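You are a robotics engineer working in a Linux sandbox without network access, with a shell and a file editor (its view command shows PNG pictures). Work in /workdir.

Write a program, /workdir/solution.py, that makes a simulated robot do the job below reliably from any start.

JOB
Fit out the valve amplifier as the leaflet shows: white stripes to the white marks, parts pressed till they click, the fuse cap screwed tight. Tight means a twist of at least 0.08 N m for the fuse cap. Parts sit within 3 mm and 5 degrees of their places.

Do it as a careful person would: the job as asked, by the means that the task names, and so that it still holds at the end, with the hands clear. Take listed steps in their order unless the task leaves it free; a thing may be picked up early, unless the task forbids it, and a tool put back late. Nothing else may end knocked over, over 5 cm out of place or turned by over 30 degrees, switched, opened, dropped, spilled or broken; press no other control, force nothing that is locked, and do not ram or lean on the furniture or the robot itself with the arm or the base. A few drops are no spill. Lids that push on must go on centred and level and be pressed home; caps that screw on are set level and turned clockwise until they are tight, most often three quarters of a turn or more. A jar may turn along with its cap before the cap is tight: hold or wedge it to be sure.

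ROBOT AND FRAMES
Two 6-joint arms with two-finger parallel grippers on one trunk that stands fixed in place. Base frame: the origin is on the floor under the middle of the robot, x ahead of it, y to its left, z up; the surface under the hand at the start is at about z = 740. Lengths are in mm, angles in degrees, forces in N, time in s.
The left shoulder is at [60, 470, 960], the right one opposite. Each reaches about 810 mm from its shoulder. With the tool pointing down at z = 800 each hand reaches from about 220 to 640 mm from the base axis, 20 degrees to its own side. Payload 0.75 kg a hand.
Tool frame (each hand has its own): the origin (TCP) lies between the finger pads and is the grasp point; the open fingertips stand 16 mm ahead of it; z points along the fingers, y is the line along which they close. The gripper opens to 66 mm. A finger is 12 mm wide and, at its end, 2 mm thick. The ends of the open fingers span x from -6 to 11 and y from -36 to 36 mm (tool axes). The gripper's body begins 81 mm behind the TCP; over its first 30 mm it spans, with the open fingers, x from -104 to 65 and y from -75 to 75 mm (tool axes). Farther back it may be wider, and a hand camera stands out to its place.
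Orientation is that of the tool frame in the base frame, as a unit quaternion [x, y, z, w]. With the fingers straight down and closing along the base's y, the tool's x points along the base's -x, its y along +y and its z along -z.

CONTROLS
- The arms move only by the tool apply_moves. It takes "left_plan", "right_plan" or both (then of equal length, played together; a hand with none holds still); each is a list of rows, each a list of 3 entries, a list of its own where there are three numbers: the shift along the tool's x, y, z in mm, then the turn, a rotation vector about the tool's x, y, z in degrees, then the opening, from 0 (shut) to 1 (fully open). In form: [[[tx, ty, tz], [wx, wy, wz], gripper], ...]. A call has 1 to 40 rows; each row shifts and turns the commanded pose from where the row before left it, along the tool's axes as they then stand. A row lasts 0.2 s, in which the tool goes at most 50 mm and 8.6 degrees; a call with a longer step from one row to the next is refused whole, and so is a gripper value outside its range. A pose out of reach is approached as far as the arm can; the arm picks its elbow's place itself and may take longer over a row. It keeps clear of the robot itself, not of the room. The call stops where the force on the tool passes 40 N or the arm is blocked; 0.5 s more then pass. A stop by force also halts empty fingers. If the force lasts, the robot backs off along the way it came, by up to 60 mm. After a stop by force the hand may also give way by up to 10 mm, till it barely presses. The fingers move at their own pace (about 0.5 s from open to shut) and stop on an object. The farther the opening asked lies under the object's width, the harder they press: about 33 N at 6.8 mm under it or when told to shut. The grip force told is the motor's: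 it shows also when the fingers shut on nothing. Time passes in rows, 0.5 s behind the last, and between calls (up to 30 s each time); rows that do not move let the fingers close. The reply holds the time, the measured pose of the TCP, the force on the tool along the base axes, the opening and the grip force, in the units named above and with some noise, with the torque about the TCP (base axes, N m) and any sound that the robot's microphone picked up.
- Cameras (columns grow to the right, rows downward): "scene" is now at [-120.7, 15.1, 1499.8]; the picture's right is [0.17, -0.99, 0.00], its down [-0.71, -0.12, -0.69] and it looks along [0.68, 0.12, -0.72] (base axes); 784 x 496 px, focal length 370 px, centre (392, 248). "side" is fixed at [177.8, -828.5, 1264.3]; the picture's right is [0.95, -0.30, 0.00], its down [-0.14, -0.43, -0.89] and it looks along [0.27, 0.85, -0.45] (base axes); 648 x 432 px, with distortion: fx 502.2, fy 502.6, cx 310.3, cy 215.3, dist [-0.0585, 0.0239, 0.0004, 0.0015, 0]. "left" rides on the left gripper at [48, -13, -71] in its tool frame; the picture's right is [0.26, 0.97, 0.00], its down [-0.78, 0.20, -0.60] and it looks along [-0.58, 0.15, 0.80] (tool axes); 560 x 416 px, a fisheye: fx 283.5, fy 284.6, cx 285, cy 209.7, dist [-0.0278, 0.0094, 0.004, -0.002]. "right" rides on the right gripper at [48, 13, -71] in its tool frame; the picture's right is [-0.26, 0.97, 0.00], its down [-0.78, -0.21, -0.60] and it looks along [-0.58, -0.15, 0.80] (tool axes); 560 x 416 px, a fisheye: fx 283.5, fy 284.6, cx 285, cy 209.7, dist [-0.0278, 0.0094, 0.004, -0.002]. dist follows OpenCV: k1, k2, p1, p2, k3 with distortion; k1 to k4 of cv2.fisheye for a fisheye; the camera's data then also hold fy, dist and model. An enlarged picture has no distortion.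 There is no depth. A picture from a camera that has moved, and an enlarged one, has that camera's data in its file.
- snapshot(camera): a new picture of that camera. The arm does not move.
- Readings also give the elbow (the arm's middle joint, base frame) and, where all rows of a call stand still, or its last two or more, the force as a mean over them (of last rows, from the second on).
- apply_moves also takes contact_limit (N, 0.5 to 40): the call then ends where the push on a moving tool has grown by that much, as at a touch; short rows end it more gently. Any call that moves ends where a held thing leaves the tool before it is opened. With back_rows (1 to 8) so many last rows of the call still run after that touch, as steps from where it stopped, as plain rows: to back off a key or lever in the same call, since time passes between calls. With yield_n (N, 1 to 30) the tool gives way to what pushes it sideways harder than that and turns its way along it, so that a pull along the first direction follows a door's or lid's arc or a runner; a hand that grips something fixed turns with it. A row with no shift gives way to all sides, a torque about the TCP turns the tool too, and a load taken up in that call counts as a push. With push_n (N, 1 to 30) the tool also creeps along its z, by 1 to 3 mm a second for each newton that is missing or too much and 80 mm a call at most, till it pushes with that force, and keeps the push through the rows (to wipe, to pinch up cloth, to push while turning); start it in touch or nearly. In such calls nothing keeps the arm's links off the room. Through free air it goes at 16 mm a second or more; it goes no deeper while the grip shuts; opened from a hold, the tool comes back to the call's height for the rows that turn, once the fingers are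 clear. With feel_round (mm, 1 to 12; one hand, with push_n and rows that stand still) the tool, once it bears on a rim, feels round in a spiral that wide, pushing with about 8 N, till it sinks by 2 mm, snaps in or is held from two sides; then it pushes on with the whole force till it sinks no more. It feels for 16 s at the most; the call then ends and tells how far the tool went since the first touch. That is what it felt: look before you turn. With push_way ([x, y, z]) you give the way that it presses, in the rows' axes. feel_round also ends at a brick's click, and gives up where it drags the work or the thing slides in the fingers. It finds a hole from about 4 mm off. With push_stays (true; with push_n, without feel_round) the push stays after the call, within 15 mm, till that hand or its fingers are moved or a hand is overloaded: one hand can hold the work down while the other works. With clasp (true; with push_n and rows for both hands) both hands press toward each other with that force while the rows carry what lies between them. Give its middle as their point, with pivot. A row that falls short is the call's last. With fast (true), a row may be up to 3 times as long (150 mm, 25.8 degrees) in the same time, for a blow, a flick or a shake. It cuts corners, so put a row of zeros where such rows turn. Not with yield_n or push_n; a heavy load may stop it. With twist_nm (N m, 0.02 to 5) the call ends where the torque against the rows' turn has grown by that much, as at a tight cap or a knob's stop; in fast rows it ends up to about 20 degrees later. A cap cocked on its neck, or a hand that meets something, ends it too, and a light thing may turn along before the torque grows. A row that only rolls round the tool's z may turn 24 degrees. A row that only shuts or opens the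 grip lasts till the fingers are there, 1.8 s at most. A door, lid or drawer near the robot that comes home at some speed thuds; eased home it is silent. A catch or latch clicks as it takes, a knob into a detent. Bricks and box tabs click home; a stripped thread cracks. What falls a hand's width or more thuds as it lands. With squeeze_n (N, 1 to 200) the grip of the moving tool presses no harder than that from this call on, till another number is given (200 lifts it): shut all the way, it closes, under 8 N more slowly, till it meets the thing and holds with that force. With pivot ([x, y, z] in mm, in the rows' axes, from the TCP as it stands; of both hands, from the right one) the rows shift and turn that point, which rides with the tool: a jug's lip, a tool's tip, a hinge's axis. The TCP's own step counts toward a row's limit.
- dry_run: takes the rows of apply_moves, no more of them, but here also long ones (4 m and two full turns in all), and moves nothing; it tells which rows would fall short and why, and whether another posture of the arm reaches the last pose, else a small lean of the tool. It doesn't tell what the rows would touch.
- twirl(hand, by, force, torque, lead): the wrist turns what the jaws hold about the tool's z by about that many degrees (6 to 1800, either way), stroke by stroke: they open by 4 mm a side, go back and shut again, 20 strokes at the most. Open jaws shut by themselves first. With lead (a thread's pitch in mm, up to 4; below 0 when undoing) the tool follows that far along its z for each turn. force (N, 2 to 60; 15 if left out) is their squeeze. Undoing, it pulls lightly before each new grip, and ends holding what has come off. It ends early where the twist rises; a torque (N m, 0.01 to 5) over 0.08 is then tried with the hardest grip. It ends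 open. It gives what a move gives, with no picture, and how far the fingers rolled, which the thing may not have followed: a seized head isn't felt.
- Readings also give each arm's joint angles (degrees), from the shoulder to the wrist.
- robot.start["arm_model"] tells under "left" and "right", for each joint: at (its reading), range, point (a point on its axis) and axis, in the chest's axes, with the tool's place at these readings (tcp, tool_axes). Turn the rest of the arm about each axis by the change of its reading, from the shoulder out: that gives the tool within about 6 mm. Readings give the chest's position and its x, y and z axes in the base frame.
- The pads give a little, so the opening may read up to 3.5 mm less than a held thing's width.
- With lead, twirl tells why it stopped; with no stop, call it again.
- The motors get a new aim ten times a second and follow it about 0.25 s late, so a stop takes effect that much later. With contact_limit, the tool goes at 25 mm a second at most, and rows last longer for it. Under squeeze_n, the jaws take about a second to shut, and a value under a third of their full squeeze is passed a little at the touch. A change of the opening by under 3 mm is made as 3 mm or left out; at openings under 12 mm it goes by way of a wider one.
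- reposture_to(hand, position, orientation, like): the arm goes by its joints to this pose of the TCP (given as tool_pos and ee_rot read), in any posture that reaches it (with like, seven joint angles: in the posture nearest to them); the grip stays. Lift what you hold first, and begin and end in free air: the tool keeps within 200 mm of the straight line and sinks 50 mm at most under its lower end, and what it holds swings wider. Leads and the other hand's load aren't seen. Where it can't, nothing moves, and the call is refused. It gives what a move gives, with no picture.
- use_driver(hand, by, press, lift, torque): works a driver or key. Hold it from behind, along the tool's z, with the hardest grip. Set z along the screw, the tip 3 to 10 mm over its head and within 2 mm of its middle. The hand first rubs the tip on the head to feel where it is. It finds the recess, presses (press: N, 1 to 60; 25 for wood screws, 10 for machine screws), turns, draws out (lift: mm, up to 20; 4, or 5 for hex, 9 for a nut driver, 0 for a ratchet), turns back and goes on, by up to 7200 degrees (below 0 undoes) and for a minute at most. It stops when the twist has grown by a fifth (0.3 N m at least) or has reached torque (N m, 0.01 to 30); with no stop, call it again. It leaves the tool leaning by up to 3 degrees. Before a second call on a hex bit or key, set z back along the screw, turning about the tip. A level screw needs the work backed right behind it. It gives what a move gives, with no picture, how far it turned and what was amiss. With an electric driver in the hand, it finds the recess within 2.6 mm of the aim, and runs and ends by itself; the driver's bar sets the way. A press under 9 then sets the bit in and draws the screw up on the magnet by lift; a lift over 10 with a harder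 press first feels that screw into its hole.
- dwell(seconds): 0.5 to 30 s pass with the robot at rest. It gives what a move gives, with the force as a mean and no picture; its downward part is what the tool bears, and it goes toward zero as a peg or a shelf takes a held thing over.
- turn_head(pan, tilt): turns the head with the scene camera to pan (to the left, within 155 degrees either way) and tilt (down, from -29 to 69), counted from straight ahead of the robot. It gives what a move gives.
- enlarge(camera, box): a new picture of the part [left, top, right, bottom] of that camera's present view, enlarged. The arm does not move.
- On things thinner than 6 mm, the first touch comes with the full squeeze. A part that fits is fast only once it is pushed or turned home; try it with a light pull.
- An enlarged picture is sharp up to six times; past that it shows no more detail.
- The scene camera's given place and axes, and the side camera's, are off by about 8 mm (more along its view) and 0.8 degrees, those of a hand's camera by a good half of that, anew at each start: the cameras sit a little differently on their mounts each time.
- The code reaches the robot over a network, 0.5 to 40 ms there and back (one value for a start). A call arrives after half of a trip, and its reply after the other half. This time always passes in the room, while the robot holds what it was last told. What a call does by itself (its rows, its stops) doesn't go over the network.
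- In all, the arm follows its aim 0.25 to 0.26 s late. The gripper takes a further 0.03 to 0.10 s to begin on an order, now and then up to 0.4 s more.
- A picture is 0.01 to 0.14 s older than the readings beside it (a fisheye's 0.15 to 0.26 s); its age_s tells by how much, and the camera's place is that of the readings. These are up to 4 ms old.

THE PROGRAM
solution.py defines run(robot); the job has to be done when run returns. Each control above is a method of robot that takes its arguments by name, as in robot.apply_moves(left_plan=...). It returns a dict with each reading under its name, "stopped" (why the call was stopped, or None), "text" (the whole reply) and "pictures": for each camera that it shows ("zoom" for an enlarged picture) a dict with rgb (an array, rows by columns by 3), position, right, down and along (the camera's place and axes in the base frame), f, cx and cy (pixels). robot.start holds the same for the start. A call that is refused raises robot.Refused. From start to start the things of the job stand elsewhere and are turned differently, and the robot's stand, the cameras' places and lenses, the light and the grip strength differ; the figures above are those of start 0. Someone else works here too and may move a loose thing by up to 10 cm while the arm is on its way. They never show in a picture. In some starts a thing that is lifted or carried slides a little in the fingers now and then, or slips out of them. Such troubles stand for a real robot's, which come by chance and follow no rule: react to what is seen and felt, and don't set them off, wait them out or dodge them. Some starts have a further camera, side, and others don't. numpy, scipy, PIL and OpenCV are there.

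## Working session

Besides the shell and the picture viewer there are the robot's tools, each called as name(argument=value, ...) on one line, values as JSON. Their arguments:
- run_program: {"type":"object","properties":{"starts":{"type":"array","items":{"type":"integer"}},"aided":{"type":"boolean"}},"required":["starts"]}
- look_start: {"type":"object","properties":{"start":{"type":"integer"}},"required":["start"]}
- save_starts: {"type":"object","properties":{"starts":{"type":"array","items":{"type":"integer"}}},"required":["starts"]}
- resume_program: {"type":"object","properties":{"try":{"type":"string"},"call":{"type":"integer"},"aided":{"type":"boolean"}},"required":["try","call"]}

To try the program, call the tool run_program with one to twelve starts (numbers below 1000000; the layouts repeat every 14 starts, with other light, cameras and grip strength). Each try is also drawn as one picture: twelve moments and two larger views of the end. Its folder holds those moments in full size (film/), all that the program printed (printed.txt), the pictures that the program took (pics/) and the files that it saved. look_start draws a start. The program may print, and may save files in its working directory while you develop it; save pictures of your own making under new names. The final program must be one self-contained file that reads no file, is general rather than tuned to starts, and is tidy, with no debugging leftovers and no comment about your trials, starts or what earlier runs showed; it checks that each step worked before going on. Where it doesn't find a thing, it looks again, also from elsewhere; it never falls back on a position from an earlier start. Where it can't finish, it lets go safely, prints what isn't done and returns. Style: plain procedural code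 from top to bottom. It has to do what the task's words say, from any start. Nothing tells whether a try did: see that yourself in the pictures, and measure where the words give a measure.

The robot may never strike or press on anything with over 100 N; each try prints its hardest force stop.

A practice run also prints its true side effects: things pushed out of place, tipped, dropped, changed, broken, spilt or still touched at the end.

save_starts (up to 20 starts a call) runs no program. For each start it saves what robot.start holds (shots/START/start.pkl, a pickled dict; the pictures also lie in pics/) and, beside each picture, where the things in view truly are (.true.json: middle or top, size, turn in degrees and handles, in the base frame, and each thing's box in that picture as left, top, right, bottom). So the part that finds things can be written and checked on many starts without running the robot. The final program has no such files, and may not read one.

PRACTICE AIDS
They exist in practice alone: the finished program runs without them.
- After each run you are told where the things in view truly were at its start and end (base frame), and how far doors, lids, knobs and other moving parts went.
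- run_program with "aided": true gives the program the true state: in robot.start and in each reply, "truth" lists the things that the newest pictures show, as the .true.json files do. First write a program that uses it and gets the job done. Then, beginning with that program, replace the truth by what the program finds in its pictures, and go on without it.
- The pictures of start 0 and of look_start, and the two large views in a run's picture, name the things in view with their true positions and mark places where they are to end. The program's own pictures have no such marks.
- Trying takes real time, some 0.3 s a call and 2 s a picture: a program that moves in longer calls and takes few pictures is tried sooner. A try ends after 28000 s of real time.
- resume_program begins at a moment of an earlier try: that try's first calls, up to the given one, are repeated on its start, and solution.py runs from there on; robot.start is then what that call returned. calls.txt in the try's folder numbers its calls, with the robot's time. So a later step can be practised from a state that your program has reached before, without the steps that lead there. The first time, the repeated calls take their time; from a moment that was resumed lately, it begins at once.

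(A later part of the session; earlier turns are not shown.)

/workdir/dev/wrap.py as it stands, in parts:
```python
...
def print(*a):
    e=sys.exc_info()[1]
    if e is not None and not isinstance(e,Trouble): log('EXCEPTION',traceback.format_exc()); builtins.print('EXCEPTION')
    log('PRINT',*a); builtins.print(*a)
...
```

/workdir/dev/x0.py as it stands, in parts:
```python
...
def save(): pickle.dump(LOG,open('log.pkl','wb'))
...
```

```bash
cd /workdir; cat src/80_fit.py; cat dev/wrap.py dev/tr.py dev/off.py dev/go.sh dev/lg.sh dev/sum.py dev/sv.py dev/build.sh
```

```text
# ---------------------------------------------------------------------------------------------
# Fitting parts
# ---------------------------------------------------------------------------------------------
FEELING = np.vstack([np.zeros((3, 3)), ring_points(1, 0, 4)[[0, 2, 1, 3]], ring_points(1.8, 0, 5)])
TRIES = 3
TIGHT = 0.14        # N m


def loose(kind):
    if not any(part.kind is kind for part in world.loose):
        search(kind)
    return [part for part in world.loose if part.kind is kind]


def take_long(job):
    """Pick a long part up across its body and pass it to the hand that is to fit it."""
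    for _ in range(3):
        make_room(loose(job.kind), picks_across)
        giver = pick_up(loose(job.kind), picks_across).hand
        look_over(giver)
        plan = plan_handover(giver, job)
        if plan:
            return hand_over(giver, plan)
        set_down(giver)
    raise Trouble(f"the {job.kind.name} can't be passed on")


def take_short(job):
    """Pick a standing part up with a hand that can fit it, if need be after moving it."""
    seats = {hand: seat_grasps(hand, job) for hand in HANDS}
    for detour in (7, 14, 22, 30):
        def choose(hand, part):
            moves = picks_to_move(hand, part) if job.kind is not FUSE else []
            for option in moves:
                option.cost += seats[hand][1].min(initial=5) + detour
            return picks_to_fit(hand, part, seats[hand]) + moves

        make_room(loose(job.kind), choose)
        option = pick_up(loose(job.kind), choose)
        if option.fits:
            return option.hand
        set_down(option.hand, job)
    raise Trouble(f"no hand can fit the {job.kind.name}")


def seat_view(camera, job):
    """A view of the chassis round a job's seat."""
    around = np.clip(job.pose[:3, 3] * [1, 1, 0] + ring_points(110, 0, 8), (-150, -100, 0), (150, 100, 0))
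    return chassis_view(camera, world.chassis, np.vstack([around, ball(carry(job.pose, Z * (job.rims[0] + 30)), 25)]))


def chassis_fit(view, job):
    loads = [solid for hand, arm in arms.items() if arm.load for solid in placed(tool(hand), solids_of(arm.load))]
    return fit([Record(**{**vars(view), "covers": view.covers + loads})], chassis_outline, world.chassis,
               freedom(world.chassis @ job.pose, (4, 4, 3), (1, 1, 1)), 4)


def chassis_seen(hand, job):
    """The chassis' pose as a hand's camera shows it round a job's seat."""
    found = chassis_fit(seat_view(hand, job), job)
    if found.score < 0.4:
        raise Trouble("the chassis is not where it was")
    return found.pose


def views_of_load(hand, job):
    """The chassis' pose, and views of the load over it from the hand and from the head that agree on that pose."""
    check_hold(hand)
    chassis, load = chassis_seen(hand, job), arms[hand].load
    views = [part_view(hand, load.kind, tool(hand) @ load.pose, 10), seat_view("scene", job)]
    found = chassis_fit(views[1], job)
    views[1].camera = chassis @ inv(found.pose) @ views[1].camera
    for view in views:
        view.covers += placed(chassis, CHASSIS_SOLIDS + [solids_of(other)[0] for other in world.fitted])
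    return chassis, views[:1 + (found.score > 0.4)]


def line_up(hand, job):
    """Bring the load over its seat, and tell the seat's pose on the chassis, turned as suits the arm."""
    load = arms[hand].load
    if job.kind.pins and not find_stripe(hand, np.arange(-157.5, 180, 45), 2):
        raise Trouble(f"the stripe of the {job.kind.name} is not to be seen")
    spins = np.array([rz(spin) for spin in SPINS.get(job.kind, [0])])
    cost = seat_costs(hand, job, spins @ inv(load.pose))
    if not np.isfinite(cost.min()):
        load.tries = TRIES
        raise Trouble(f"the seat of the {job.kind.name} is out of reach")
    place = job.pose @ spins[cost.argmin()]
    park(OTHER[hand])
    travel(hand, posture(hand, world.chassis @ place @ shift(z=job.rims[0] + 16) @ inv(load.pose), 0), 2)
    return place


def height_over(hand, seat):
    return (inv(seat) @ tool(hand) @ arms[hand].load.pose)[2, 3]


def bear_down(hand, seat, height, force=0):
    """Move the load down its seat's axis to a height, pressing with a force on top of that."""
    load = arms[hand].load
    path = line(hand, seat @ shift(z=height_over(hand, seat)) @ inv(load.pose), seat @ shift(z=height) @ inv(load.pose), 2)
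    pushes = [jacobian(hand, q, load.pose[:3, 3])[:, :3] @ (-force * seat[:3, 2]) for q in path]
    play({hand: rows_along(hand, path, pushes)})
    return height_over(hand, seat)


def sinks_past(hand, seat, rim):
    """Lower the load gently along the seat's axis; tell whether it goes past the height of a rim."""
    load = arms[hand].load
    above = seat @ shift(z=rim + 3.5) @ inv(load.pose)
    straight(hand, above, 5)
    settle_at(hand, above, load.pose[:3, 3], 0.5, 4)
    return any(bear_down(hand, seat, rim - 3.5, force) < rim - 2 for force in (0, 2, 4))


def pass_rim(hand, job, place, rim):
    """Get the load past a rim, measuring it anew after each miss; tell the seat's pose."""
    load = arms[hand].load
    for offset in FEELING:
        chassis, views = views_of_load(hand, job)
        measure_load(hand, views)
        if job.kind in KNOBS:
            load.pose = load.pose @ rz(stripe_turn([stripe_signs(views[0], job.kind, tool(hand) @ load.pose)])[0])
        seat = chassis @ place @ shift(*offset)
        if sinks_past(hand, seat, rim):
            chassis, views = views_of_load(hand, job)
            pose = load_seen(hand, views)
            if pose is not None:
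                miss = inv(chassis @ place) @ tool(hand) @ pose
                if norm(miss[:2, 3]) < 4 and miss[2, 3] < rim and angle(miss[:3, 2], Z) < 12:
                    return seat
        straight(hand, seat @ shift(z=rim + 12) @ inv(load.pose), 4, 2)
    raise Trouble(f"the {load.kind.name} does not go into its seat")


def press_home(hand, job, seat, forces):
    """Press the load into its seat, harder and harder, till it clicks or, if it has no click, is down."""
    height = bear_down(hand, seat, job.stop - 2)
    for force in forces:
        if "snap" in state.heard or height < job.stop + (-6 if job.clicks else 1):
            break
        height = bear_down(hand, seat, max(height - 5, job.stop - 4), force)
    bear_down(hand, seat, height - 0.1)


def press_on_top(job):
    """Press a part that stands in its seat home with shut fingertips."""
    rows, holds = grasps([job.kind.height], range(-36, 37, 6), range(0, 360, 15), [TIP[2]])
    poses = world.chassis @ job.pose @ shift(z=8) @ holds
    best = {hand: best_pose(hand, poses, (rows[:, 1] / 12) ** 2, 0, [lifted(35), lifted(-10)]) for hand in HANDS}
    hand = min(HANDS, key=lambda hand: best[hand][1])
    if best[hand][1] > 40:
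        raise Trouble(f"the top of the {job.kind.name} is out of reach")
    park(OTHER[hand])
    grip(hand, 0)
    travel(hand, posture(hand, shift(z=35) @ poses[best[hand][0]], 0), 2)
    seat, hold = chassis_seen(hand, job) @ job.pose, holds[best[hand][0]]
    straight(hand, seat @ shift(z=job.stop + 10) @ hold, 6)
    settle_at(hand, seat @ shift(z=job.stop + 10) @ hold, TIP)
    arms[hand].load = Record(pose=inv(hold))
    try:
        press_home(hand, job, seat, (8, 14, 20, 25, 29) if job.clicks else (5,))
    finally:
        arms[hand].load = None
    withdraw(hand)
    return hand


def seat_error(camera, job):
    """How far above its seat the camera shows a fitted part; infinite if it doesn't show it there."""
    T = world.chassis @ job.pose @ shift(z=job.stop)
    view = part_view(camera, job.kind, T, 45)
    view.covers += placed(world.chassis, CHASSIS_SOLIDS + [solid for other in world.fitted if other is not job
                                                           for solid in solids_of(other)])
    found = fit([view], job.kind.outline, T, freedom(T, (1.5, 1.5, 4), (1, 1, 0)), 4)
    return (inv(T) @ found.pose)[2, 3] if found.score > 0.3 else np.inf


def seat_part(hand, job):
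    """Put the load into its seat, press it in and let go."""
    load = arms[hand].load
    load.tries += 1
    place = line_up(hand, job)
    state.heard = ""
    for rim in job.rims:
        seat = pass_rim(hand, job, place, rim)
    world.fitted.append(job)
    try:
        press_home(hand, job, seat, (5, 10, 15, 20, 25) if job.clicks else (4,))
    finally:
        arms[hand].load = None
        map_room()
    grip(hand, load.width + 10)
    withdraw(hand)


def fit_part(job):
    """Fit a part and make sure that it is home: by its click, or if it has none, by the look of it."""
    hand = next((hand for hand in HANDS if arms[hand].load), None)
    if job not in world.fitted:
        hand = hand or (take_long(job) if job.kind in LONG else take_short(job))
        seat_part(hand, job)
    for _ in range(3):
        if job.clicks and "snap" in state.heard:
            return
        error = seat_error(hand, job) if hand else np.inf
        if error > 10:
            park(*HANDS)
            error = seat_error("scene", job)
        if error < 3.5 and not job.clicks:
            return
        if error > 10:
            world.fitted.remove(job)
            raise Trouble(f"the {job.kind.name} is not in its seat")
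        hand = press_on_top(job)
    raise Trouble(f"the {job.kind.name} does not go home")


def tighten(job):
    """Screw the cap down, stroke by stroke, till two strokes running end at a twist that makes it tight."""
    holds = np.array([job.pose @ shift(z=19) @ rz(-turn) @ DOWN @ shift(*-PAD) for turn in np.arange(0, 360, 7.5)])
    hand = min(HANDS, key=lambda hand: np.median(strain(posture(hand, world.chassis @ holds))))

    def stroke(chassis):
        path = posture(hand, chassis @ holds, 0)
        path = np.roll(path, -np.nan_to_num(np.abs(path[:, 5] + 146 * SIDE[hand]), nan=360).argmin(), 0)[:40]
        if np.isnan(path).any():
            raise Trouble("the fuse cap is out of reach")
        return path

    park(OTHER[hand])
    arms[hand].opening = 40
    travel(hand, stroke(shift(z=40) @ world.chassis)[0], 2)
    path, stops = stroke(chassis_seen(hand, job)), 0
    start = forward(hand, path[0])
    straight(hand, start, 6)
    for _ in range(8):
        follow({hand: paced(hand, [joints(hand), path[0]], spin=8.2)})
        settle_at(hand, start, PAD, 1, 3)
        if grip(hand, 0, 28) < 2 * CAP.radius - 6:
            raise Trouble("the fuse cap is not on its holder")
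        stops = stops + 1 if play({hand: rows_along(hand, path[1:])}, twist_nm=TIGHT) else 0
        grip(hand, 38)
        if stops == 2:
            return withdraw(hand)
    raise Trouble("the fuse cap does not get tight")

# ======================= development wrappers =======================
import pickle, time, os, sys, io, contextlib, traceback, builtins
np.set_printoptions(precision=1, suppress=True, linewidth=220)
cv2.setNumThreads(1)
KINDS={k.name:k for k in SEARCH_ORDER}
def d6(T): return np.r_[T[:3,3],turn_of(T)]
DEV=Record(calls=0,views=0,out=None,ims=[],truth=None)
def log(*a):
    DEV.out.write('%6.1f #%d '%(state.reading['time'] if hasattr(state,'reading') else 0,DEV.calls)+' '.join(('%.2f'%x if isinstance(x,float) else str(x)) for x in a)+'\n'); DEV.out.flush()
def print(*a):
    e=sys.exc_info()[1]
    if e is not None and not isinstance(e,Trouble): log('EXCEPTION',traceback.format_exc()); builtins.print('EXCEPTION')
    log('PRINT',*a); builtins.print(*a)
class Proxy:
    def __init__(s,r): s.r=r; s.start=r.start; s.Refused=r.Refused
    def __getattr__(s,n):
        f=getattr(s.r,n)
        def g(**k):
            DEV.calls+=1
            r=f(**k)
            odd=[l for l in r['text'].splitlines() if not any(l.startswith(p) for p in ('stops so far','time','left joints','right joints','left_','right_','chest','head pan','truth'))] if n not in('enlarge','snapshot') else []
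            if odd or r.get('stopped'): log('  TEXT',n,r.get('stopped'),' | '.join(odd)[:400])
            if 'truth' in r: DEV.truth=r['truth']
            return r
        return g
class Pk(pickle.Pickler):
    def persistent_id(s,o):
        if isinstance(o,Record) and hasattr(o,'profile'): return o.name
    def reducer_override(s,o):
        if isinstance(o,Record): return (dict,(),None,None,iter(list(vars(o).items())+[('__rec__',1)]))
        return NotImplemented
class Up(pickle.Unpickler):
    def persistent_load(s,n): return KINDS[n]
def revive(o,memo):
    if id(o) in memo: return memo[id(o)]
    if isinstance(o,dict):
        if '__rec__' in o:
            r=memo[id(o)]=Record(); vars(r).update({k:revive(v,memo) for k,v in o.items() if k!='__rec__'}); return r
        return {k:revive(v,memo) for k,v in o.items()}
    if isinstance(o,(list,tuple)): return type(o)(revive(v,memo) for v in o)
    return o
def dump(o,name):
    with open(name,'wb') as f: Pk(f).dump(o)
def undump(name): return revive(Up(open(name,'rb')).load(),{})
def snapshot_state():
    return dict(state={k:v for k,v in vars(state).items() if k not in('robot','reading','lenses')},lenses={c:{k:(v if k!='rgb' else v.shape) for k,v in l.items()} for c,l in state.lenses.items()},
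                world={k:v for k,v in vars(world).items() if k!='heights'},arms=arms,calls=DEV.calls,views=DEV.views)
def checkpoint(tag):
    dump(snapshot_state(),'ck%04d.pkl'%DEV.calls); log('CHECKPOINT',tag)
def restore(name):
    D=undump(name); vars(state).update(D['state']); vars(world).update(D['world']); arms.update(D['arms'])
    state.lenses={c:{**l,'rgb':np.zeros(l['rgb'],np.uint8)} for c,l in D['lenses'].items()}
    DEV.calls,DEV.views=D['calls'],D['views']
    world.fitted=[next(j for j in JOBS if j.kind is f.kind and np.allclose(j.pose,f.pose)) for f in world.fitted]
    if hasattr(world,'backdrop'): map_room()
def overlay(view,items):
    im=np.ascontiguousarray(np.asarray(view.raw).astype(np.uint8)).copy()
    for outline,T,col in items:
        for p in trace(view,outline,T,np.zeros((1,6))).pixels: cv2.circle(im,(int(p[0]*16),int(p[1]*16)),13,col,-1,cv2.LINE_AA,4)
    return im
def keep_image(name,im): cv2.imwrite(name,im[...,::-1],[cv2.IMWRITE_JPEG_QUALITY,92])
_look,_fit=look,fit
def look(camera,points):
    v=_look(camera,points); DEV.views+=1; v.id=DEV.views; v.items=[]; v.cam=camera
    os.makedirs('v',exist_ok=True)
    dump(dict(png=cv2.imencode('.png',np.asarray(v.raw))[1],camera=v.camera,f=v.f,centre=v.centre,covers=v.covers,cam=camera,tools={h:tool(h) for h in HANDS},loads={h:arms[h].load for h in HANDS},
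              chassis=getattr(world,'chassis',None),fitted=world.fitted,loose=world.loose,by=sys._getframe(1).f_code.co_name,call=DEV.calls),'v/%03d.pkl'%v.id)
    return v
def fit(views,outline,T,twists,*a,**k):
    r=_fit(views,outline,T,twists,*a,**k); v=views[0]
    if hasattr(v,'id'):
        who=sys._getframe(1).f_code.co_name
        if who!='matched': log('  fit v%d %s %s score %.2f sup %d'%(v.id,v.cam,who,r.score,r.support),'moved',d6(inv(T)@r.pose))
        for v in views:
            im=overlay(v,[(outline,r.pose,(255,255,0))]); cv2.putText(im,'%d %s %.2f'%(v.id,who,r.score),(4,16),0,.55,(255,255,0),1,cv2.LINE_AA); keep_image('v/%03d.jpg'%v.id,im)
            dump(dict(T=T,pose=r.pose,covers=v.covers,camera=v.camera),'v/%03d_%s.pkl'%(v.id,who))
    return r
_find_parts=find_parts
def find_parts(plan,wanted):
    t=time.process_time(); parts=_find_parts(plan,wanted); plan.free=None
    keep_image('survey%04d.jpg'%DEV.calls,np.rot90(overlay(plan,[(p.kind.outline,p.pose,(255,255,0)) for p in parts]+[(lambda e,st=st:tray_edges(st),T,(255,0,0)) for T,st in zip(world.trays,(STANDS,FUSE_STAND))])))
    log('survey %.0fs'%(time.process_time()-t),len(parts),'of',len(wanted),' '.join('%s/%s%d(%d,%d)'%(p.kind.name[:7],p.stance[0],p.score*100,*p.pose[:2,3]) for p in parts)); return parts
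def traced(name,show=lambda r,*a,**k:''):
    f=globals()[name]
    def g(*a,**k):
        t=time.process_time(); r=f(*a,**k); log(name,[x if isinstance(x,(str,int)) else round(x,1) for x in a if isinstance(x,(str,int,float))],show(r,*a,**k),'cpu %.1f'%(time.process_time()-t)); return r
    globals()[name]=g
def force(h): return np.array(state.reading[h+'_wrist_force'])
def _init(s,*a): Exception.__init__(s,*a); log('TROUBLE',*a,'in',[f.name for f in traceback.extract_stack()[-7:-1] if f.name!='g'])
Trouble.__init__=_init
def session(body):
    def run(robot):
        DEV.out=open('out.txt','w')
        try: body(Proxy(robot))
        except Exception: log('CRASH',traceback.format_exc()); builtins.print('CRASH',traceback.format_exc()[-300:])
        log('END cpu',time.process_time())
    return run
def resume(robot,name):
    state.robot=robot; restore(name); note(robot.start)
def true_offset(kind,seat_local,tag=''):
    if 'truth' not in state.robot.start: return
    tr=state.robot.snapshot(camera='scene').get('truth')
    if not tr: return
    tr=tr if isinstance(tr,list) else tr['things']
    ch=[t for t in tr if 'chassis' in t['name']][0]; C=shift(*ch['centre'][:2],DECK)@rz(ch['yaw'])
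    own=[t for t in tr if t['name'].endswith(kind.name)]
    if not own: return log('TRUE none')
    t=min(own,key=lambda t:norm((carry(inv(C@seat_local),t['centre']))[:2]))
    log('TRUE',tag,kind.name,'foot',carry(inv(C@seat_local),t['centre'])-Z*(kind.height-kind.pins)/2,'yaw',wrap(t['yaw']-ch['yaw']),'tilt',t['tilt'])
traced('check_chassis',lambda r:(round(r,1),d6(world.chassis)))
traced('choose_handles',lambda r,g:r and [(h,carry(o.hold,PAD).round(),int(acos(-o.hold[2,2])),round(float(o.cost),1)) for h,o in r.items()])
def hs(H): return 'z%.0f t%.0f turn%.0f'%(carry(H,PAD)[2],atan2(H[2,0],-H[2,2]),heading(H[:3,1]))
traced('pick_up',lambda o,*a:(o.part.kind.name,o.hand,hs(o.hold),'cost %.1f'%o.cost,o.fits,o.part.pose[:3,3],'q',joints(o.hand)))
traced('close_on',lambda r,h,k,T,w:(r,arms[h].width))
traced('plan_handover',lambda o,*a:o and (hs(o.hold),'cost %.1f'%o.cost,o.pose[:3,3]))
traced('stripe_turn',lambda r,s,*a:(round(float(wrap(r[0])),1),int(r[1]),[(round(float(np.nanmax(np.r_[x,0])),2),int(wrap(TURNS[np.nan_to_num(x).argmax()]))) for x in s]))
traced('end_is_closed',lambda r,view,T:(r,np.ptp(np.percentile(np.log(sample(view.rgb,project(view,carry(T,np.vstack([ring_points(r,76,24) for r in (3,6,9,12,14)])))).mean(-1)+10),(5,95)))))
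traced('bear_down',lambda r,h,seat,*a:(d6(inv(seat)@tool(h)@arms[h].load.pose),'F',force(h),'w',arms[h].width))
traced('line_up',lambda r,h,job:(hs(inv(arms[h].load.pose)),'q',joints(h)))
traced('set_down',lambda r,*a,**k:world.loose[-1].pose[:3,3]); traced('drag',lambda r,g:(d6(world.chassis),[arms[h].width for h in HANDS]))
traced('press_home',lambda r,*a:state.heard); traced('press_on_top'); traced('find_stripe',lambda r,*a:r); traced('seat_error',lambda r,*a:r); traced('search'); traced('make_room'); traced('roll_aside',lambda r,p,w:w)
traced('tighten',lambda r,j:state.reading['right_wrist_torque']+state.reading['left_wrist_torque'])
_fit_part,_seat_part,_tighten,_play=fit_part,seat_part,tighten,play
def fit_part(job):
    log('======== JOB',JOBS.index(job),job.kind.name); checkpoint('job %d'%JOBS.index(job)); DEV.job=job
    return _fit_part(job)
def seat_part(hand,job):
    checkpoint('taken'); r=_seat_part(hand,job); true_offset(job.kind,job.pose,'END'); return r
def tighten(job):
    checkpoint('tighten'); r=_tighten(job); true_offset(job.kind,job.pose,'TIGHT'); return r
def play(plans,*a,**k):
    r=_play(plans,*a,**k)
    if 'twist_nm' in k: log('  stroke',r,[(arms[h].width,joints(h)[5].round(),state.reading[h+'_wrist_torque']) for h in plans])
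    return r
_load_seen,_views_of_load,_sinks_past=load_seen,views_of_load,sinks_past
def views_of_load(hand,job):
    c,v=_views_of_load(hand,job); DEV.seat=c@job.pose; return c,v
def load_seen(hand,views):
    p=_load_seen(hand,views)
    if p is not None and sys._getframe(2).f_code.co_name!='look_over':
        m=inv(DEV.seat)@tool(hand)@p; log('  LOAD views',len(views),'foot',m[:3,3],'lean',np.degrees(m[:2,2]),'change',d6(inv(arms[hand].load.pose)@p))
    return p
traced('sinks_past',lambda r,*a:r)
_look_closely,_matched=look_closely,matched
def matched(view,*a):
    r=_matched(view,*a)
    if hasattr(view,'id'): DEV.found.append(r)
    return r
def look_closely(hand,part):
    DEV.found=[]; T0=part.pose
    try: return _look_closely(hand,part)
    finally: log('look_closely v%d'%DEV.views,part.kind.name,part.stance,' '.join('%d/%d'%(100*b.edges,100*b.score) for b in DEV.found),'moved',(middle_of(part.kind,part.pose)-middle_of(part.kind,T0)).round(),int(angle(T0[:3,2],part.pose[:3,2])))
_stripe_signs=stripe_signs
def stripe_signs(view,kind,T):
    dump(dict(T=T,kind=kind,covers=view.covers),'v/%03d_stripe.pkl'%view.id); return _stripe_signs(view,kind,T)
_run=run
@session
def run(robot): _run(robot)
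def go_on(ck,last=99,tight=False):
    @session
    def run(robot):
        resume(robot,'/workdir/runs/'+ck)
        if tight: persist(tighten,JOBS[2])
        for job in JOBS[:last+1]:
            if job in world.fitted: continue
            persist(fit_part,job)
            if job.kind is CAP: persist(tighten,job)
        clear_hands()
    return run
import sys; sys.path.insert(0,'/workdir')
import glob as _g
for _f in sorted(_g.glob('/workdir/src/*.py'))+['/workdir/dev/wrap.py']: exec(compile(open(_f).read(),_f,'exec'))
import glob, json
from PIL import Image
DEV.out=sys.stdout; print=builtins.print; fit=_fit; find_parts=_find_parts
def getview(run,i):
    D=undump('%s/v/%03d.pkl'%(rundir(run),i)); v=view_of(dict(rgb=cv2.imdecode(D['png'],1),f=D['f'],cx=D['centre'][0]+.5,cy=D['centre'][1]+.5),D['camera']); v.covers=D['covers']; v.D=D; return v
def rundir(r): return r if '/' in r else glob.glob('/workdir/runs/%s_start%s'%tuple(r.split(':')))[0]
def sheet(ims,out='/workdir/view/a.png',cols=3,w=None):
    if w: ims=[cv2.resize(i,(w,int(i.shape[0]*w/i.shape[1])),interpolation=cv2.INTER_AREA) for i in ims]
    H=max(i.shape[0] for i in ims);W=max(i.shape[1] for i in ims);cols=min(cols,len(ims))
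    M=np.zeros((H*((len(ims)+cols-1)//cols),W*cols,3),np.uint8)
    for k,i in enumerate(ims): M[(k//cols)*H:(k//cols)*H+i.shape[0],(k%cols)*W:(k%cols)*W+i.shape[1]]=i
    Image.fromarray(M).save(out)
#!/bin/bash
# go.sh RUNDIR CALL [extra args]
cd /workdir; printf "run=go_on('%s/ck%04d.pkl'%s)\n" $1 $2 "${3:+,$3}" > /tmp/go.py; sh dev/build.sh dev/tr.py /tmp/go.py
#!/bin/bash
# lg.sh run start [grep]  : short log
cd /workdir; cat runs/$1_start$2/out.txt | sed 's/np.float64//g; s/array//g; s/ cpu 0\..//; s/  */ /g; s/\[ /[/g; s/ \]/]/g; s/^ //' | cut -c1-${W:-190}
# sum.py run : one summary per start
import sys,glob,re
for d in sorted(glob.glob('/workdir/runs/%s_start*'%sys.argv[1]),key=lambda d:int(d.split('start')[1])):
    L=open(d+'/out.txt').read().splitlines(); out=[]; job=''
    misses={}
    for l in L:
        m=re.search(r'#(\d+) =+ JOB (\d+) (.*)',l)
        if m: job=m[2]+m[3][:5]
        if 'sinks_past' in l: misses.setdefault(job,[]).append('+' if 'True' in l else '-')
        if 'TROUBLE' in l or 'EXCEPTION' in l or 'CRASH' in l: out.append('  %s %s'%(job,re.sub(r" in \[.*, '(\w+)', '(\w+)'\]",r' @\1.\2',l[7:].replace('TROUBLE ',''))[:130]))
        if 'press_on_top' in l or 'roll_aside' in l or 'search [' in l: out.append('  %s %s'%(job,l[7:60]))
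    print(d.split('/')[-1],L[-1].strip(),'|',' '.join(k+''.join(v) for k,v in misses.items() if '-' in v or len(v)>1+(k[:1]=='0' or 'scree' in k)))
    if out: print('\n'.join(out[:14]))
# usage: sv.py run:start:ids ... [w=400] [c=4] [raw]
import sys,glob,pickle,numpy as np,cv2,os
w,c,raw,ims=400,4,False,[]
class U(pickle.Unpickler):
    def persistent_load(s,n): return n
for a in sys.argv[1:]:
    if a.startswith('w='): w=int(a[2:])
    elif a.startswith('c='): c=int(a[2:])
    elif a=='raw': raw=not raw
    else:
        r,s,ids=a.split(':'); d=glob.glob('/workdir/runs/%s_start%s'%(r,s))[0]
        for part in ids.split(','):
            lo,*hi=map(int,part.split('-'))
            for i in range(lo,(hi or [lo])[0]+1):
                p='%s/v/%03d'%(d,i)
                if not os.path.exists(p+'.pkl'): continue
                if os.path.exists(p+'.jpg') and not raw: im=cv2.imread(p+'.jpg')
                else: im=cv2.imdecode(U(open(p+'.pkl','rb')).load()['png'],1)[...,::-1].copy(); cv2.putText(im,str(i),(4,16),0,.55,(0,255,255),1)
                h,ww=im.shape[:2]
                if ww>h: im=im[:,(ww-h)//2:(ww+h)//2] if 'wide' not in os.environ else im
                ims.append(im)
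ims=[cv2.resize(i,(w,int(i.shape[0]*w/i.shape[1])),interpolation=cv2.INTER_AREA) for i in ims]
H=max(i.shape[0] for i in ims); c=min(c,len(ims)); M=np.zeros((H*((len(ims)+c-1)//c),w*c,3),np.uint8)
for k,i in enumerate(ims): M[k//c*H:k//c*H+i.shape[0],k%c*w:k%c*w+w]=i
cv2.imwrite('/workdir/view/a.png',M)
#!/bin/bash
cd /workdir; cat src/*.py dev/wrap.py "$@" > solution.py; python -m py_compile solution.py && wc -l solution.py
```

```bash
cd /workdir; python dev/sum.py 031 | cut -c1-170; sh dev/lg.sh 031 46 | grep -E "survey|TROUBLE|TEXT" | head -20
```

```text
031_start43 1345.7 #775 END cpu 200.94 | 
  10large #582 the seat of the large valve is out of reach @seat_part.line_up
031_start46 534.8 #316 END cpu 144.78 | 
   #63 a move was stopped (stopped in row 3 (left hand): the arm was blocked; the commanded pose is now the measured one) @play.play
   #90 a move was stopped (stopped in row 2 (left hand): the arm was blocked; the commanded pose is now the measured one) @play.play
  0trans #114 the grasp on the transformer cover missed @take_short.pick_up
  1fuse #184 the fuse is not to be seen @loose.search
  1fuse #194 a thing is not in view @find_trays.largest_patch
  1fuse #203 a thing is not in view @find_trays.largest_patch
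  1fuse #212 a thing is not in view @find_trays.largest_patch
  1fuse #242 the fuse is not to be seen @loose.search
  1fuse #273 the fuse is not to be seen @loose.search
  1fuse #304 the fuse is not to be seen @loose.search
  1fuse #314 a thing is not in view @find_trays.largest_patch
  1fuse #314 a step failed again and again @run.persist
031_start47 1332.4 #791 END cpu 177.65 | 
  6small #349 roll_aside [] [-19.   14.7  -0. ] cpu 11.6
  8scree #450 the screen is not where it was @look_closely.look_closely
  8scree #528 press_on_top []  cpu 0.4
  11large #634 search []  cpu 2.3
031_start49 1677.2 #997 END cpu 273.53 | 5small---+ 10large-+
  0trans #101 the grasp on the transformer cover missed @take_short.pick_up
  0trans #121 a move was stopped (stopped in row 7 (right hand): the held thing left the tool; the commanded pose is now the measured one) 
  2fuse  #227 press_on_top []  cpu 0.5
  4capac #307 a move was stopped (stopped in row 7 (right hand): the held thing left the tool; the commanded pose is now the measured one) 
  5small #385 the seat of the small valve is out of reach @seat_part.line_up
  6small #517 the seat of the small valve is out of reach @seat_part.line_up
  8scree #701 press_on_top []  cpu 0.5
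  14grey  #965 there is no free way for the arm @line_up.travel
031_start50 1403.0 #765 END cpu 252.83 | 
  4capac #259 search []  cpu 1.3
  5small #328 the seat of the small valve is out of reach @seat_part.line_up
031_start53 1580.2 #930 END cpu 236.82 | 
  1fuse #183 press_on_top []  cpu 0.4
  5small #343 the small valve was not taken over @take_long.hand_over
  10large #628 the large valve was not taken over @take_long.hand_over
  14grey  #805 the grey knob is not where it was @look_closely.look_closely
  14grey  #817 the grey knob is not where it was @look_closely.look_closely
  14grey  #848 the grey knob is not to be seen @loose.search
  14grey  #860 the grey knob is not where it was @look_closely.look_closely
  14grey  #872 the grey knob is not where it was @look_closely.look_closely
  14grey  #884 the grey knob is not where it was @look_closely.look_closely
  14grey  #896 the grey knob is not where it was @look_closely.look_closely
  14grey  #927 the grey knob is not to be seen @loose.search
  14grey  #927 a step failed again and again @run.persist
031_start54 1354.8 #774 END cpu 238.84 | 2fuse ++ 13grey -+
  13grey  #697 a place is out of reach @straight.line
  13grey  #706 the seat of the grey knob is out of reach @seat_part.line_up
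72.0 #44 survey 13s 14 of 15 transfo/s79(547,-356) capacit/l86(695,-287) capacit/l66(671,-212) fuse ca/s86(619,-332) black k/s80(461,-289) brown-b/l66(541,163) large v/l61(488,222) large v/l
113.1 #61 TEXT apply_moves stopped in row 3 (left hand): the arm was blocked; the commanded pose is now the measured one stopped in row 3 (left hand): the arm was blocked; the commanded pose
116.0 #63 TROUBLE a move was stopped (stopped in row 3 (left hand): the arm was blocked; the commanded pose is now the measured one) in ['draw_up', 'slide_chassis', 'drag', 'play', 'play']
126.8 #75 survey 10s 14 of 15 transfo/s79(547,-356) capacit/l86(695,-287) capacit/l67(671,-212) fuse ca/s86(619,-332) black k/s81(461,-289) brown-b/l56(542,163) large v/l61(488,222) large v/
160.0 #88 TEXT apply_moves stopped in row 2 (left hand): the arm was blocked; the commanded pose is now the measured one stopped in row 2 (left hand): the arm was blocked; the commanded pose
162.7 #90 TROUBLE a move was stopped (stopped in row 2 (left hand): the arm was blocked; the commanded pose is now the measured one) in ['draw_up', 'slide_chassis', 'drag', 'play', 'play']
176.3 #104 survey 13s 14 of 15 transfo/s80(547,-356) capacit/l85(695,-287) capacit/l66(671,-212) fuse ca/s86(619,-332) black k/s81(461,-289) brown-b/l59(542,163) large v/l56(490,223) large v
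209.2 #114 TROUBLE the grasp on the transformer cover missed in ['persist', 'fit_part', 'fit_part', 'take_short', 'pick_up']
214.1 #124 survey 13s 14 of 15 transfo/s84(561,-251) capacit/l85(692,-287) capacit/l66(669,-214) fuse ca/s82(619,-332) black k/s77(460,-289) brown-b/l59(541,163) large v/l56(490,223) large v
278.2 #165 survey 0s 0 of 1 
280.8 #167 survey 0s 0 of 1 
283.6 #169 survey 0s 0 of 1 
285.9 #171 survey 0s 0 of 1 
293.3 #173 survey 0s 0 of 1 
299.6 #175 survey 0s 0 of 1 
309.8 #178 survey 0s 0 of 1 
316.0 #180 survey 0s 0 of 1 
318.8 #182 survey 0s 0 of 1 
321.1 #184 survey 0s 0 of 1 
321.1 #184 TROUBLE the fuse is not to be seen in ['fit_part', 'fit_part', 'take_short', 'loose', 'search']
```

View /workdir/runs/031_start46/survey0044.jpg

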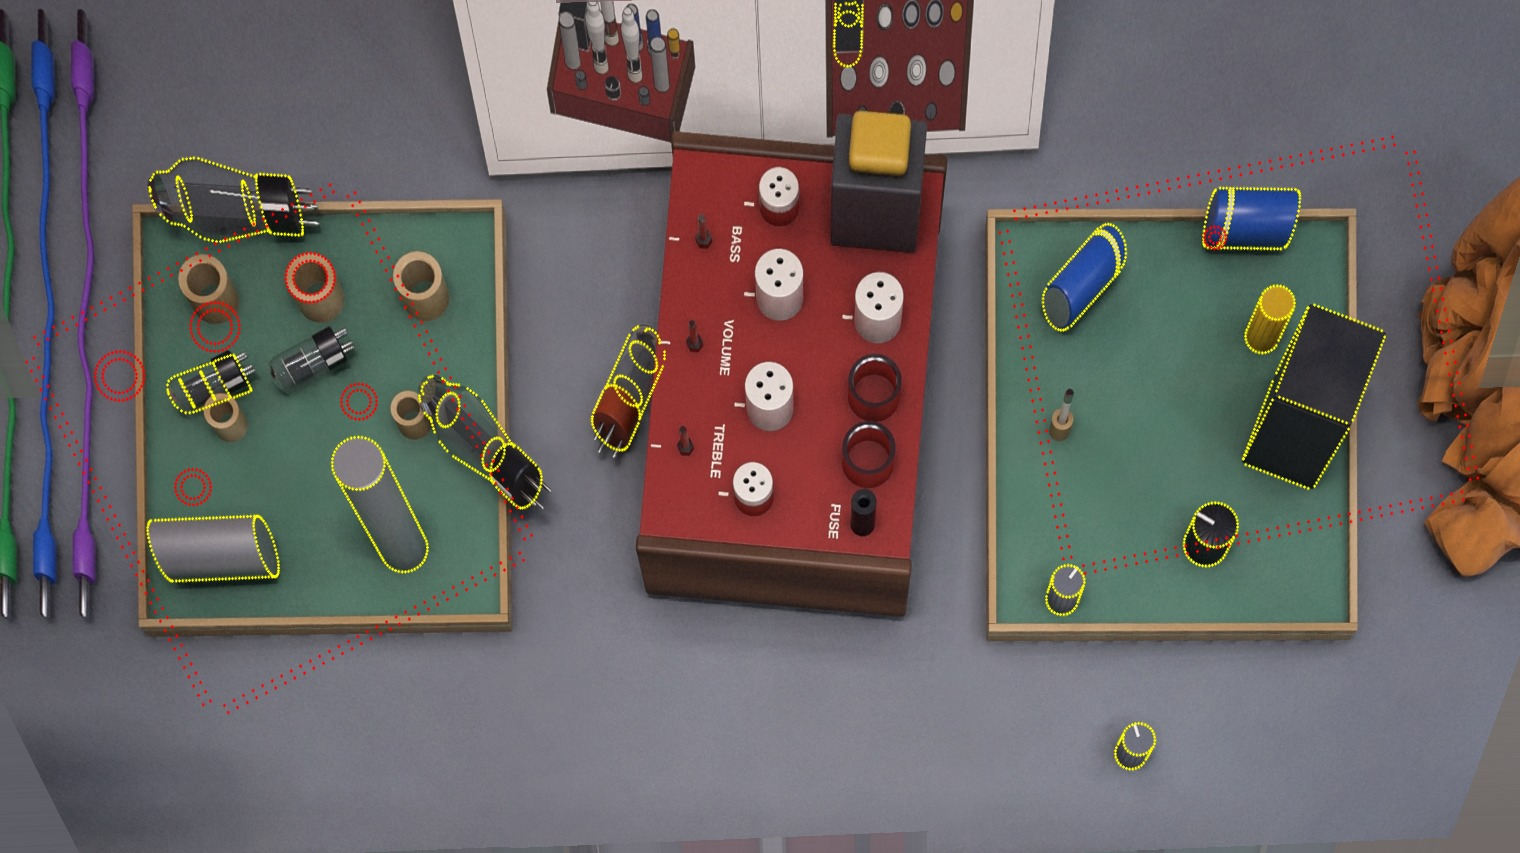

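```bash
cd /workdir; ls runs | tr '\n' ' '; echo; ls shots | tr '\n' ' '; echo; du -sh runs shots; df -h /workdir | tail -1; ls shots/0 shots/0/pics
```

```text
002_start0 003_start0 004_start12 005_start6 006_start9 007_start0 007_start12 007_start8 008_start0 008_start8 009_start8 010_start12 011_start12 012_start14 012_start15 012_start16 012_start17 012_start18 012_start19 012_start20 013_start21 013_start22 013_start23 013_start24 013_start25 013_start26 013_start27 014_start0 014_start10 014_start5 014_start6 015_start11 015_start13 015_start6 015_start7 016_start11 016_start13 016_start6 016_start7 017_start13 018_start13 019_start1 020_start13 020_start2 020_start8 020_start9 021_start13 022_start13 023_start13 024_start28 024_start30 024_start31 024_start34 024_start37 024_start38 025_start30 026_start30 027_start30 028_start30 029_start30 030_start34 031_start43 031_start46 031_start47 031_start49 031_start50 031_start53 031_start54 
0 1 10 11 12 13 2 3 4 5 6 7 8 9 
4.9G	runs
67M	shots
/dev/vda        252G  6.5G   75G   8% /
shots/0:
pics
start.pkl

shots/0/pics:
000_left.json
000_left.png
000_left.true.json
000_right.json
000_right.png
000_right.true.json
000_scene.json
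000_scene.png
000_scene.true.json
000_side.json
000_side.png
000_side.true.json
```

save_starts(starts=[100,101,102,103,104,105,106,107,108,109,110,111,112,113,114,115,116,117,118,119])

```text
shots/100: start.pkl, pics/000_scene.true.json, pics/000_right.true.json, pics/000_left.true.json, pics/000_side.true.json
shots/101: start.pkl, pics/000_scene.true.json, pics/000_right.true.json, pics/000_left.true.json, pics/000_side.true.json
shots/102: start.pkl, pics/000_scene.true.json, pics/000_right.true.json, pics/000_left.true.json, pics/000_side.true.json
shots/103: start.pkl, pics/000_scene.true.json, pics/000_right.true.json, pics/000_left.true.json, pics/000_side.true.json
shots/104: start.pkl, pics/000_scene.true.json, pics/000_right.true.json, pics/000_left.true.json, pics/000_side.true.json
shots/105: start.pkl, pics/000_scene.true.json, pics/000_right.true.json, pics/000_left.true.json, pics/000_side.true.json
shots/106: start.pkl, pics/000_scene.true.json, pics/000_right.true.json, pics/000_left.true.json, pics/000_side.true.json
shots/107: start.pkl, pics/000_scene.true.json, pics/000_right.true.json, pics/000_left.true.json, pics/000_side.true.json
shots/108: start.pkl, pics/000_scene.true.json, pics/000_right.true.json, pics/000_left.true.json, pics/000_side.true.json
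shots/109: start.pkl, pics/000_scene.true.json, pics/000_right.true.json, pics/000_left.true.json, pics/000_side.true.json
shots/110: start.pkl, pics/000_scene.true.json, pics/000_right.true.json, pics/000_left.true.json, pics/000_side.true.json
shots/111: start.pkl, pics/000_scene.true.json, pics/000_right.true.json, pics/000_left.true.json, pics/000_side.true.json
shots/112: start.pkl, pics/000_scene.true.json, pics/000_right.true.json, pics/000_left.true.json, pics/000_side.true.json
shots/113: start.pkl, pics/000_scene.true.json, pics/000_right.true.json, pics/000_left.true.json, pics/000_side.true.json
shots/114: start.pkl, pics/000_scene.true.json, pics/000_right.true.json, pics/000_left.true.json, pics/000_side.true.json
shots/115: start.pkl, pics/000_scene.true.json, pics/000_right.true.json, pics/000_left.true.json, pics/000_side.true.json
shots/116: start.pkl, pics/000_scene.true.json, pics/000_right.true.json, pics/000_left.true.json, pics/000_side.true.json
shots/117: start.pkl, pics/000_scene.true.json, pics/000_right.true.json, pics/000_left.true.json, pics/000_side.true.json
shots/118: start.pkl, pics/000_scene.true.json, pics/000_right.true.json, pics/000_left.true.json, pics/000_side.true.json
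shots/119: start.pkl, pics/000_scene.true.json, pics/000_right.true.json, pics/000_left.true.json, pics/000_side.true.json
```

save_starts(starts=[120,121,122,123,124,125,126,127,128,129,130,131,132,133,134,135,136,137,138,139])

```text
shots/120: start.pkl, pics/000_scene.true.json, pics/000_right.true.json, pics/000_left.true.json, pics/000_side.true.json
shots/121: start.pkl, pics/000_scene.true.json, pics/000_right.true.json, pics/000_left.true.json, pics/000_side.true.json
shots/122: start.pkl, pics/000_scene.true.json, pics/000_right.true.json, pics/000_left.true.json, pics/000_side.true.json
shots/123: start.pkl, pics/000_scene.true.json, pics/000_right.true.json, pics/000_left.true.json, pics/000_side.true.json
shots/124: start.pkl, pics/000_scene.true.json, pics/000_right.true.json, pics/000_left.true.json, pics/000_side.true.json
shots/125: start.pkl, pics/000_scene.true.json, pics/000_right.true.json, pics/000_left.true.json, pics/000_side.true.json
shots/126: start.pkl, pics/000_scene.true.json, pics/000_right.true.json, pics/000_left.true.json, pics/000_side.true.json
shots/127: start.pkl, pics/000_scene.true.json, pics/000_right.true.json, pics/000_left.true.json, pics/000_side.true.json
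shots/128: start.pkl, pics/000_scene.true.json, pics/000_right.true.json, pics/000_left.true.json, pics/000_side.true.json
shots/129: start.pkl, pics/000_scene.true.json, pics/000_right.true.json, pics/000_left.true.json, pics/000_side.true.json
shots/130: start.pkl, pics/000_scene.true.json, pics/000_right.true.json, pics/000_left.true.json, pics/000_side.true.json
shots/131: start.pkl, pics/000_scene.true.json, pics/000_right.true.json, pics/000_left.true.json, pics/000_side.true.json
shots/132: start.pkl, pics/000_scene.true.json, pics/000_right.true.json, pics/000_left.true.json, pics/000_side.true.json
shots/133: start.pkl, pics/000_scene.true.json, pics/000_right.true.json, pics/000_left.true.json, pics/000_side.true.json
shots/134: start.pkl, pics/000_scene.true.json, pics/000_right.true.json, pics/000_left.true.json, pics/000_side.true.json
shots/135: start.pkl, pics/000_scene.true.json, pics/000_right.true.json, pics/000_left.true.json, pics/000_side.true.json
shots/136: start.pkl, pics/000_scene.true.json, pics/000_right.true.json, pics/000_left.true.json, pics/000_side.true.json
shots/137: start.pkl, pics/000_scene.true.json, pics/000_right.true.json, pics/000_left.true.json, pics/000_side.true.json
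shots/138: start.pkl, pics/000_scene.true.json, pics/000_right.true.json, pics/000_left.true.json, pics/000_side.true.json
shots/139: start.pkl, pics/000_scene.true.json, pics/000_right.true.json, pics/000_left.true.json, pics/000_side.true.json
```

```bash
cd /workdir; python - <<'E'
from PIL import Image
import numpy as np,glob
ids=list(range(100,140))
ims=[]
for i in ids:
    try: ims.append(np.array(Image.open(f'shots/{i}/pics/000_scene.png').convert('RGB').resize((314,198))))
    except Exception as e: pass
M=np.zeros((198*8,314*5,3),np.uint8)
for k,i in enumerate(ims): M[k//5*198:k//5*198+198,k%5*314:k%5*314+314]=i
Image.fromarray(M).save('view/a.png'); print(len(ims))
E
```

```text
40
```

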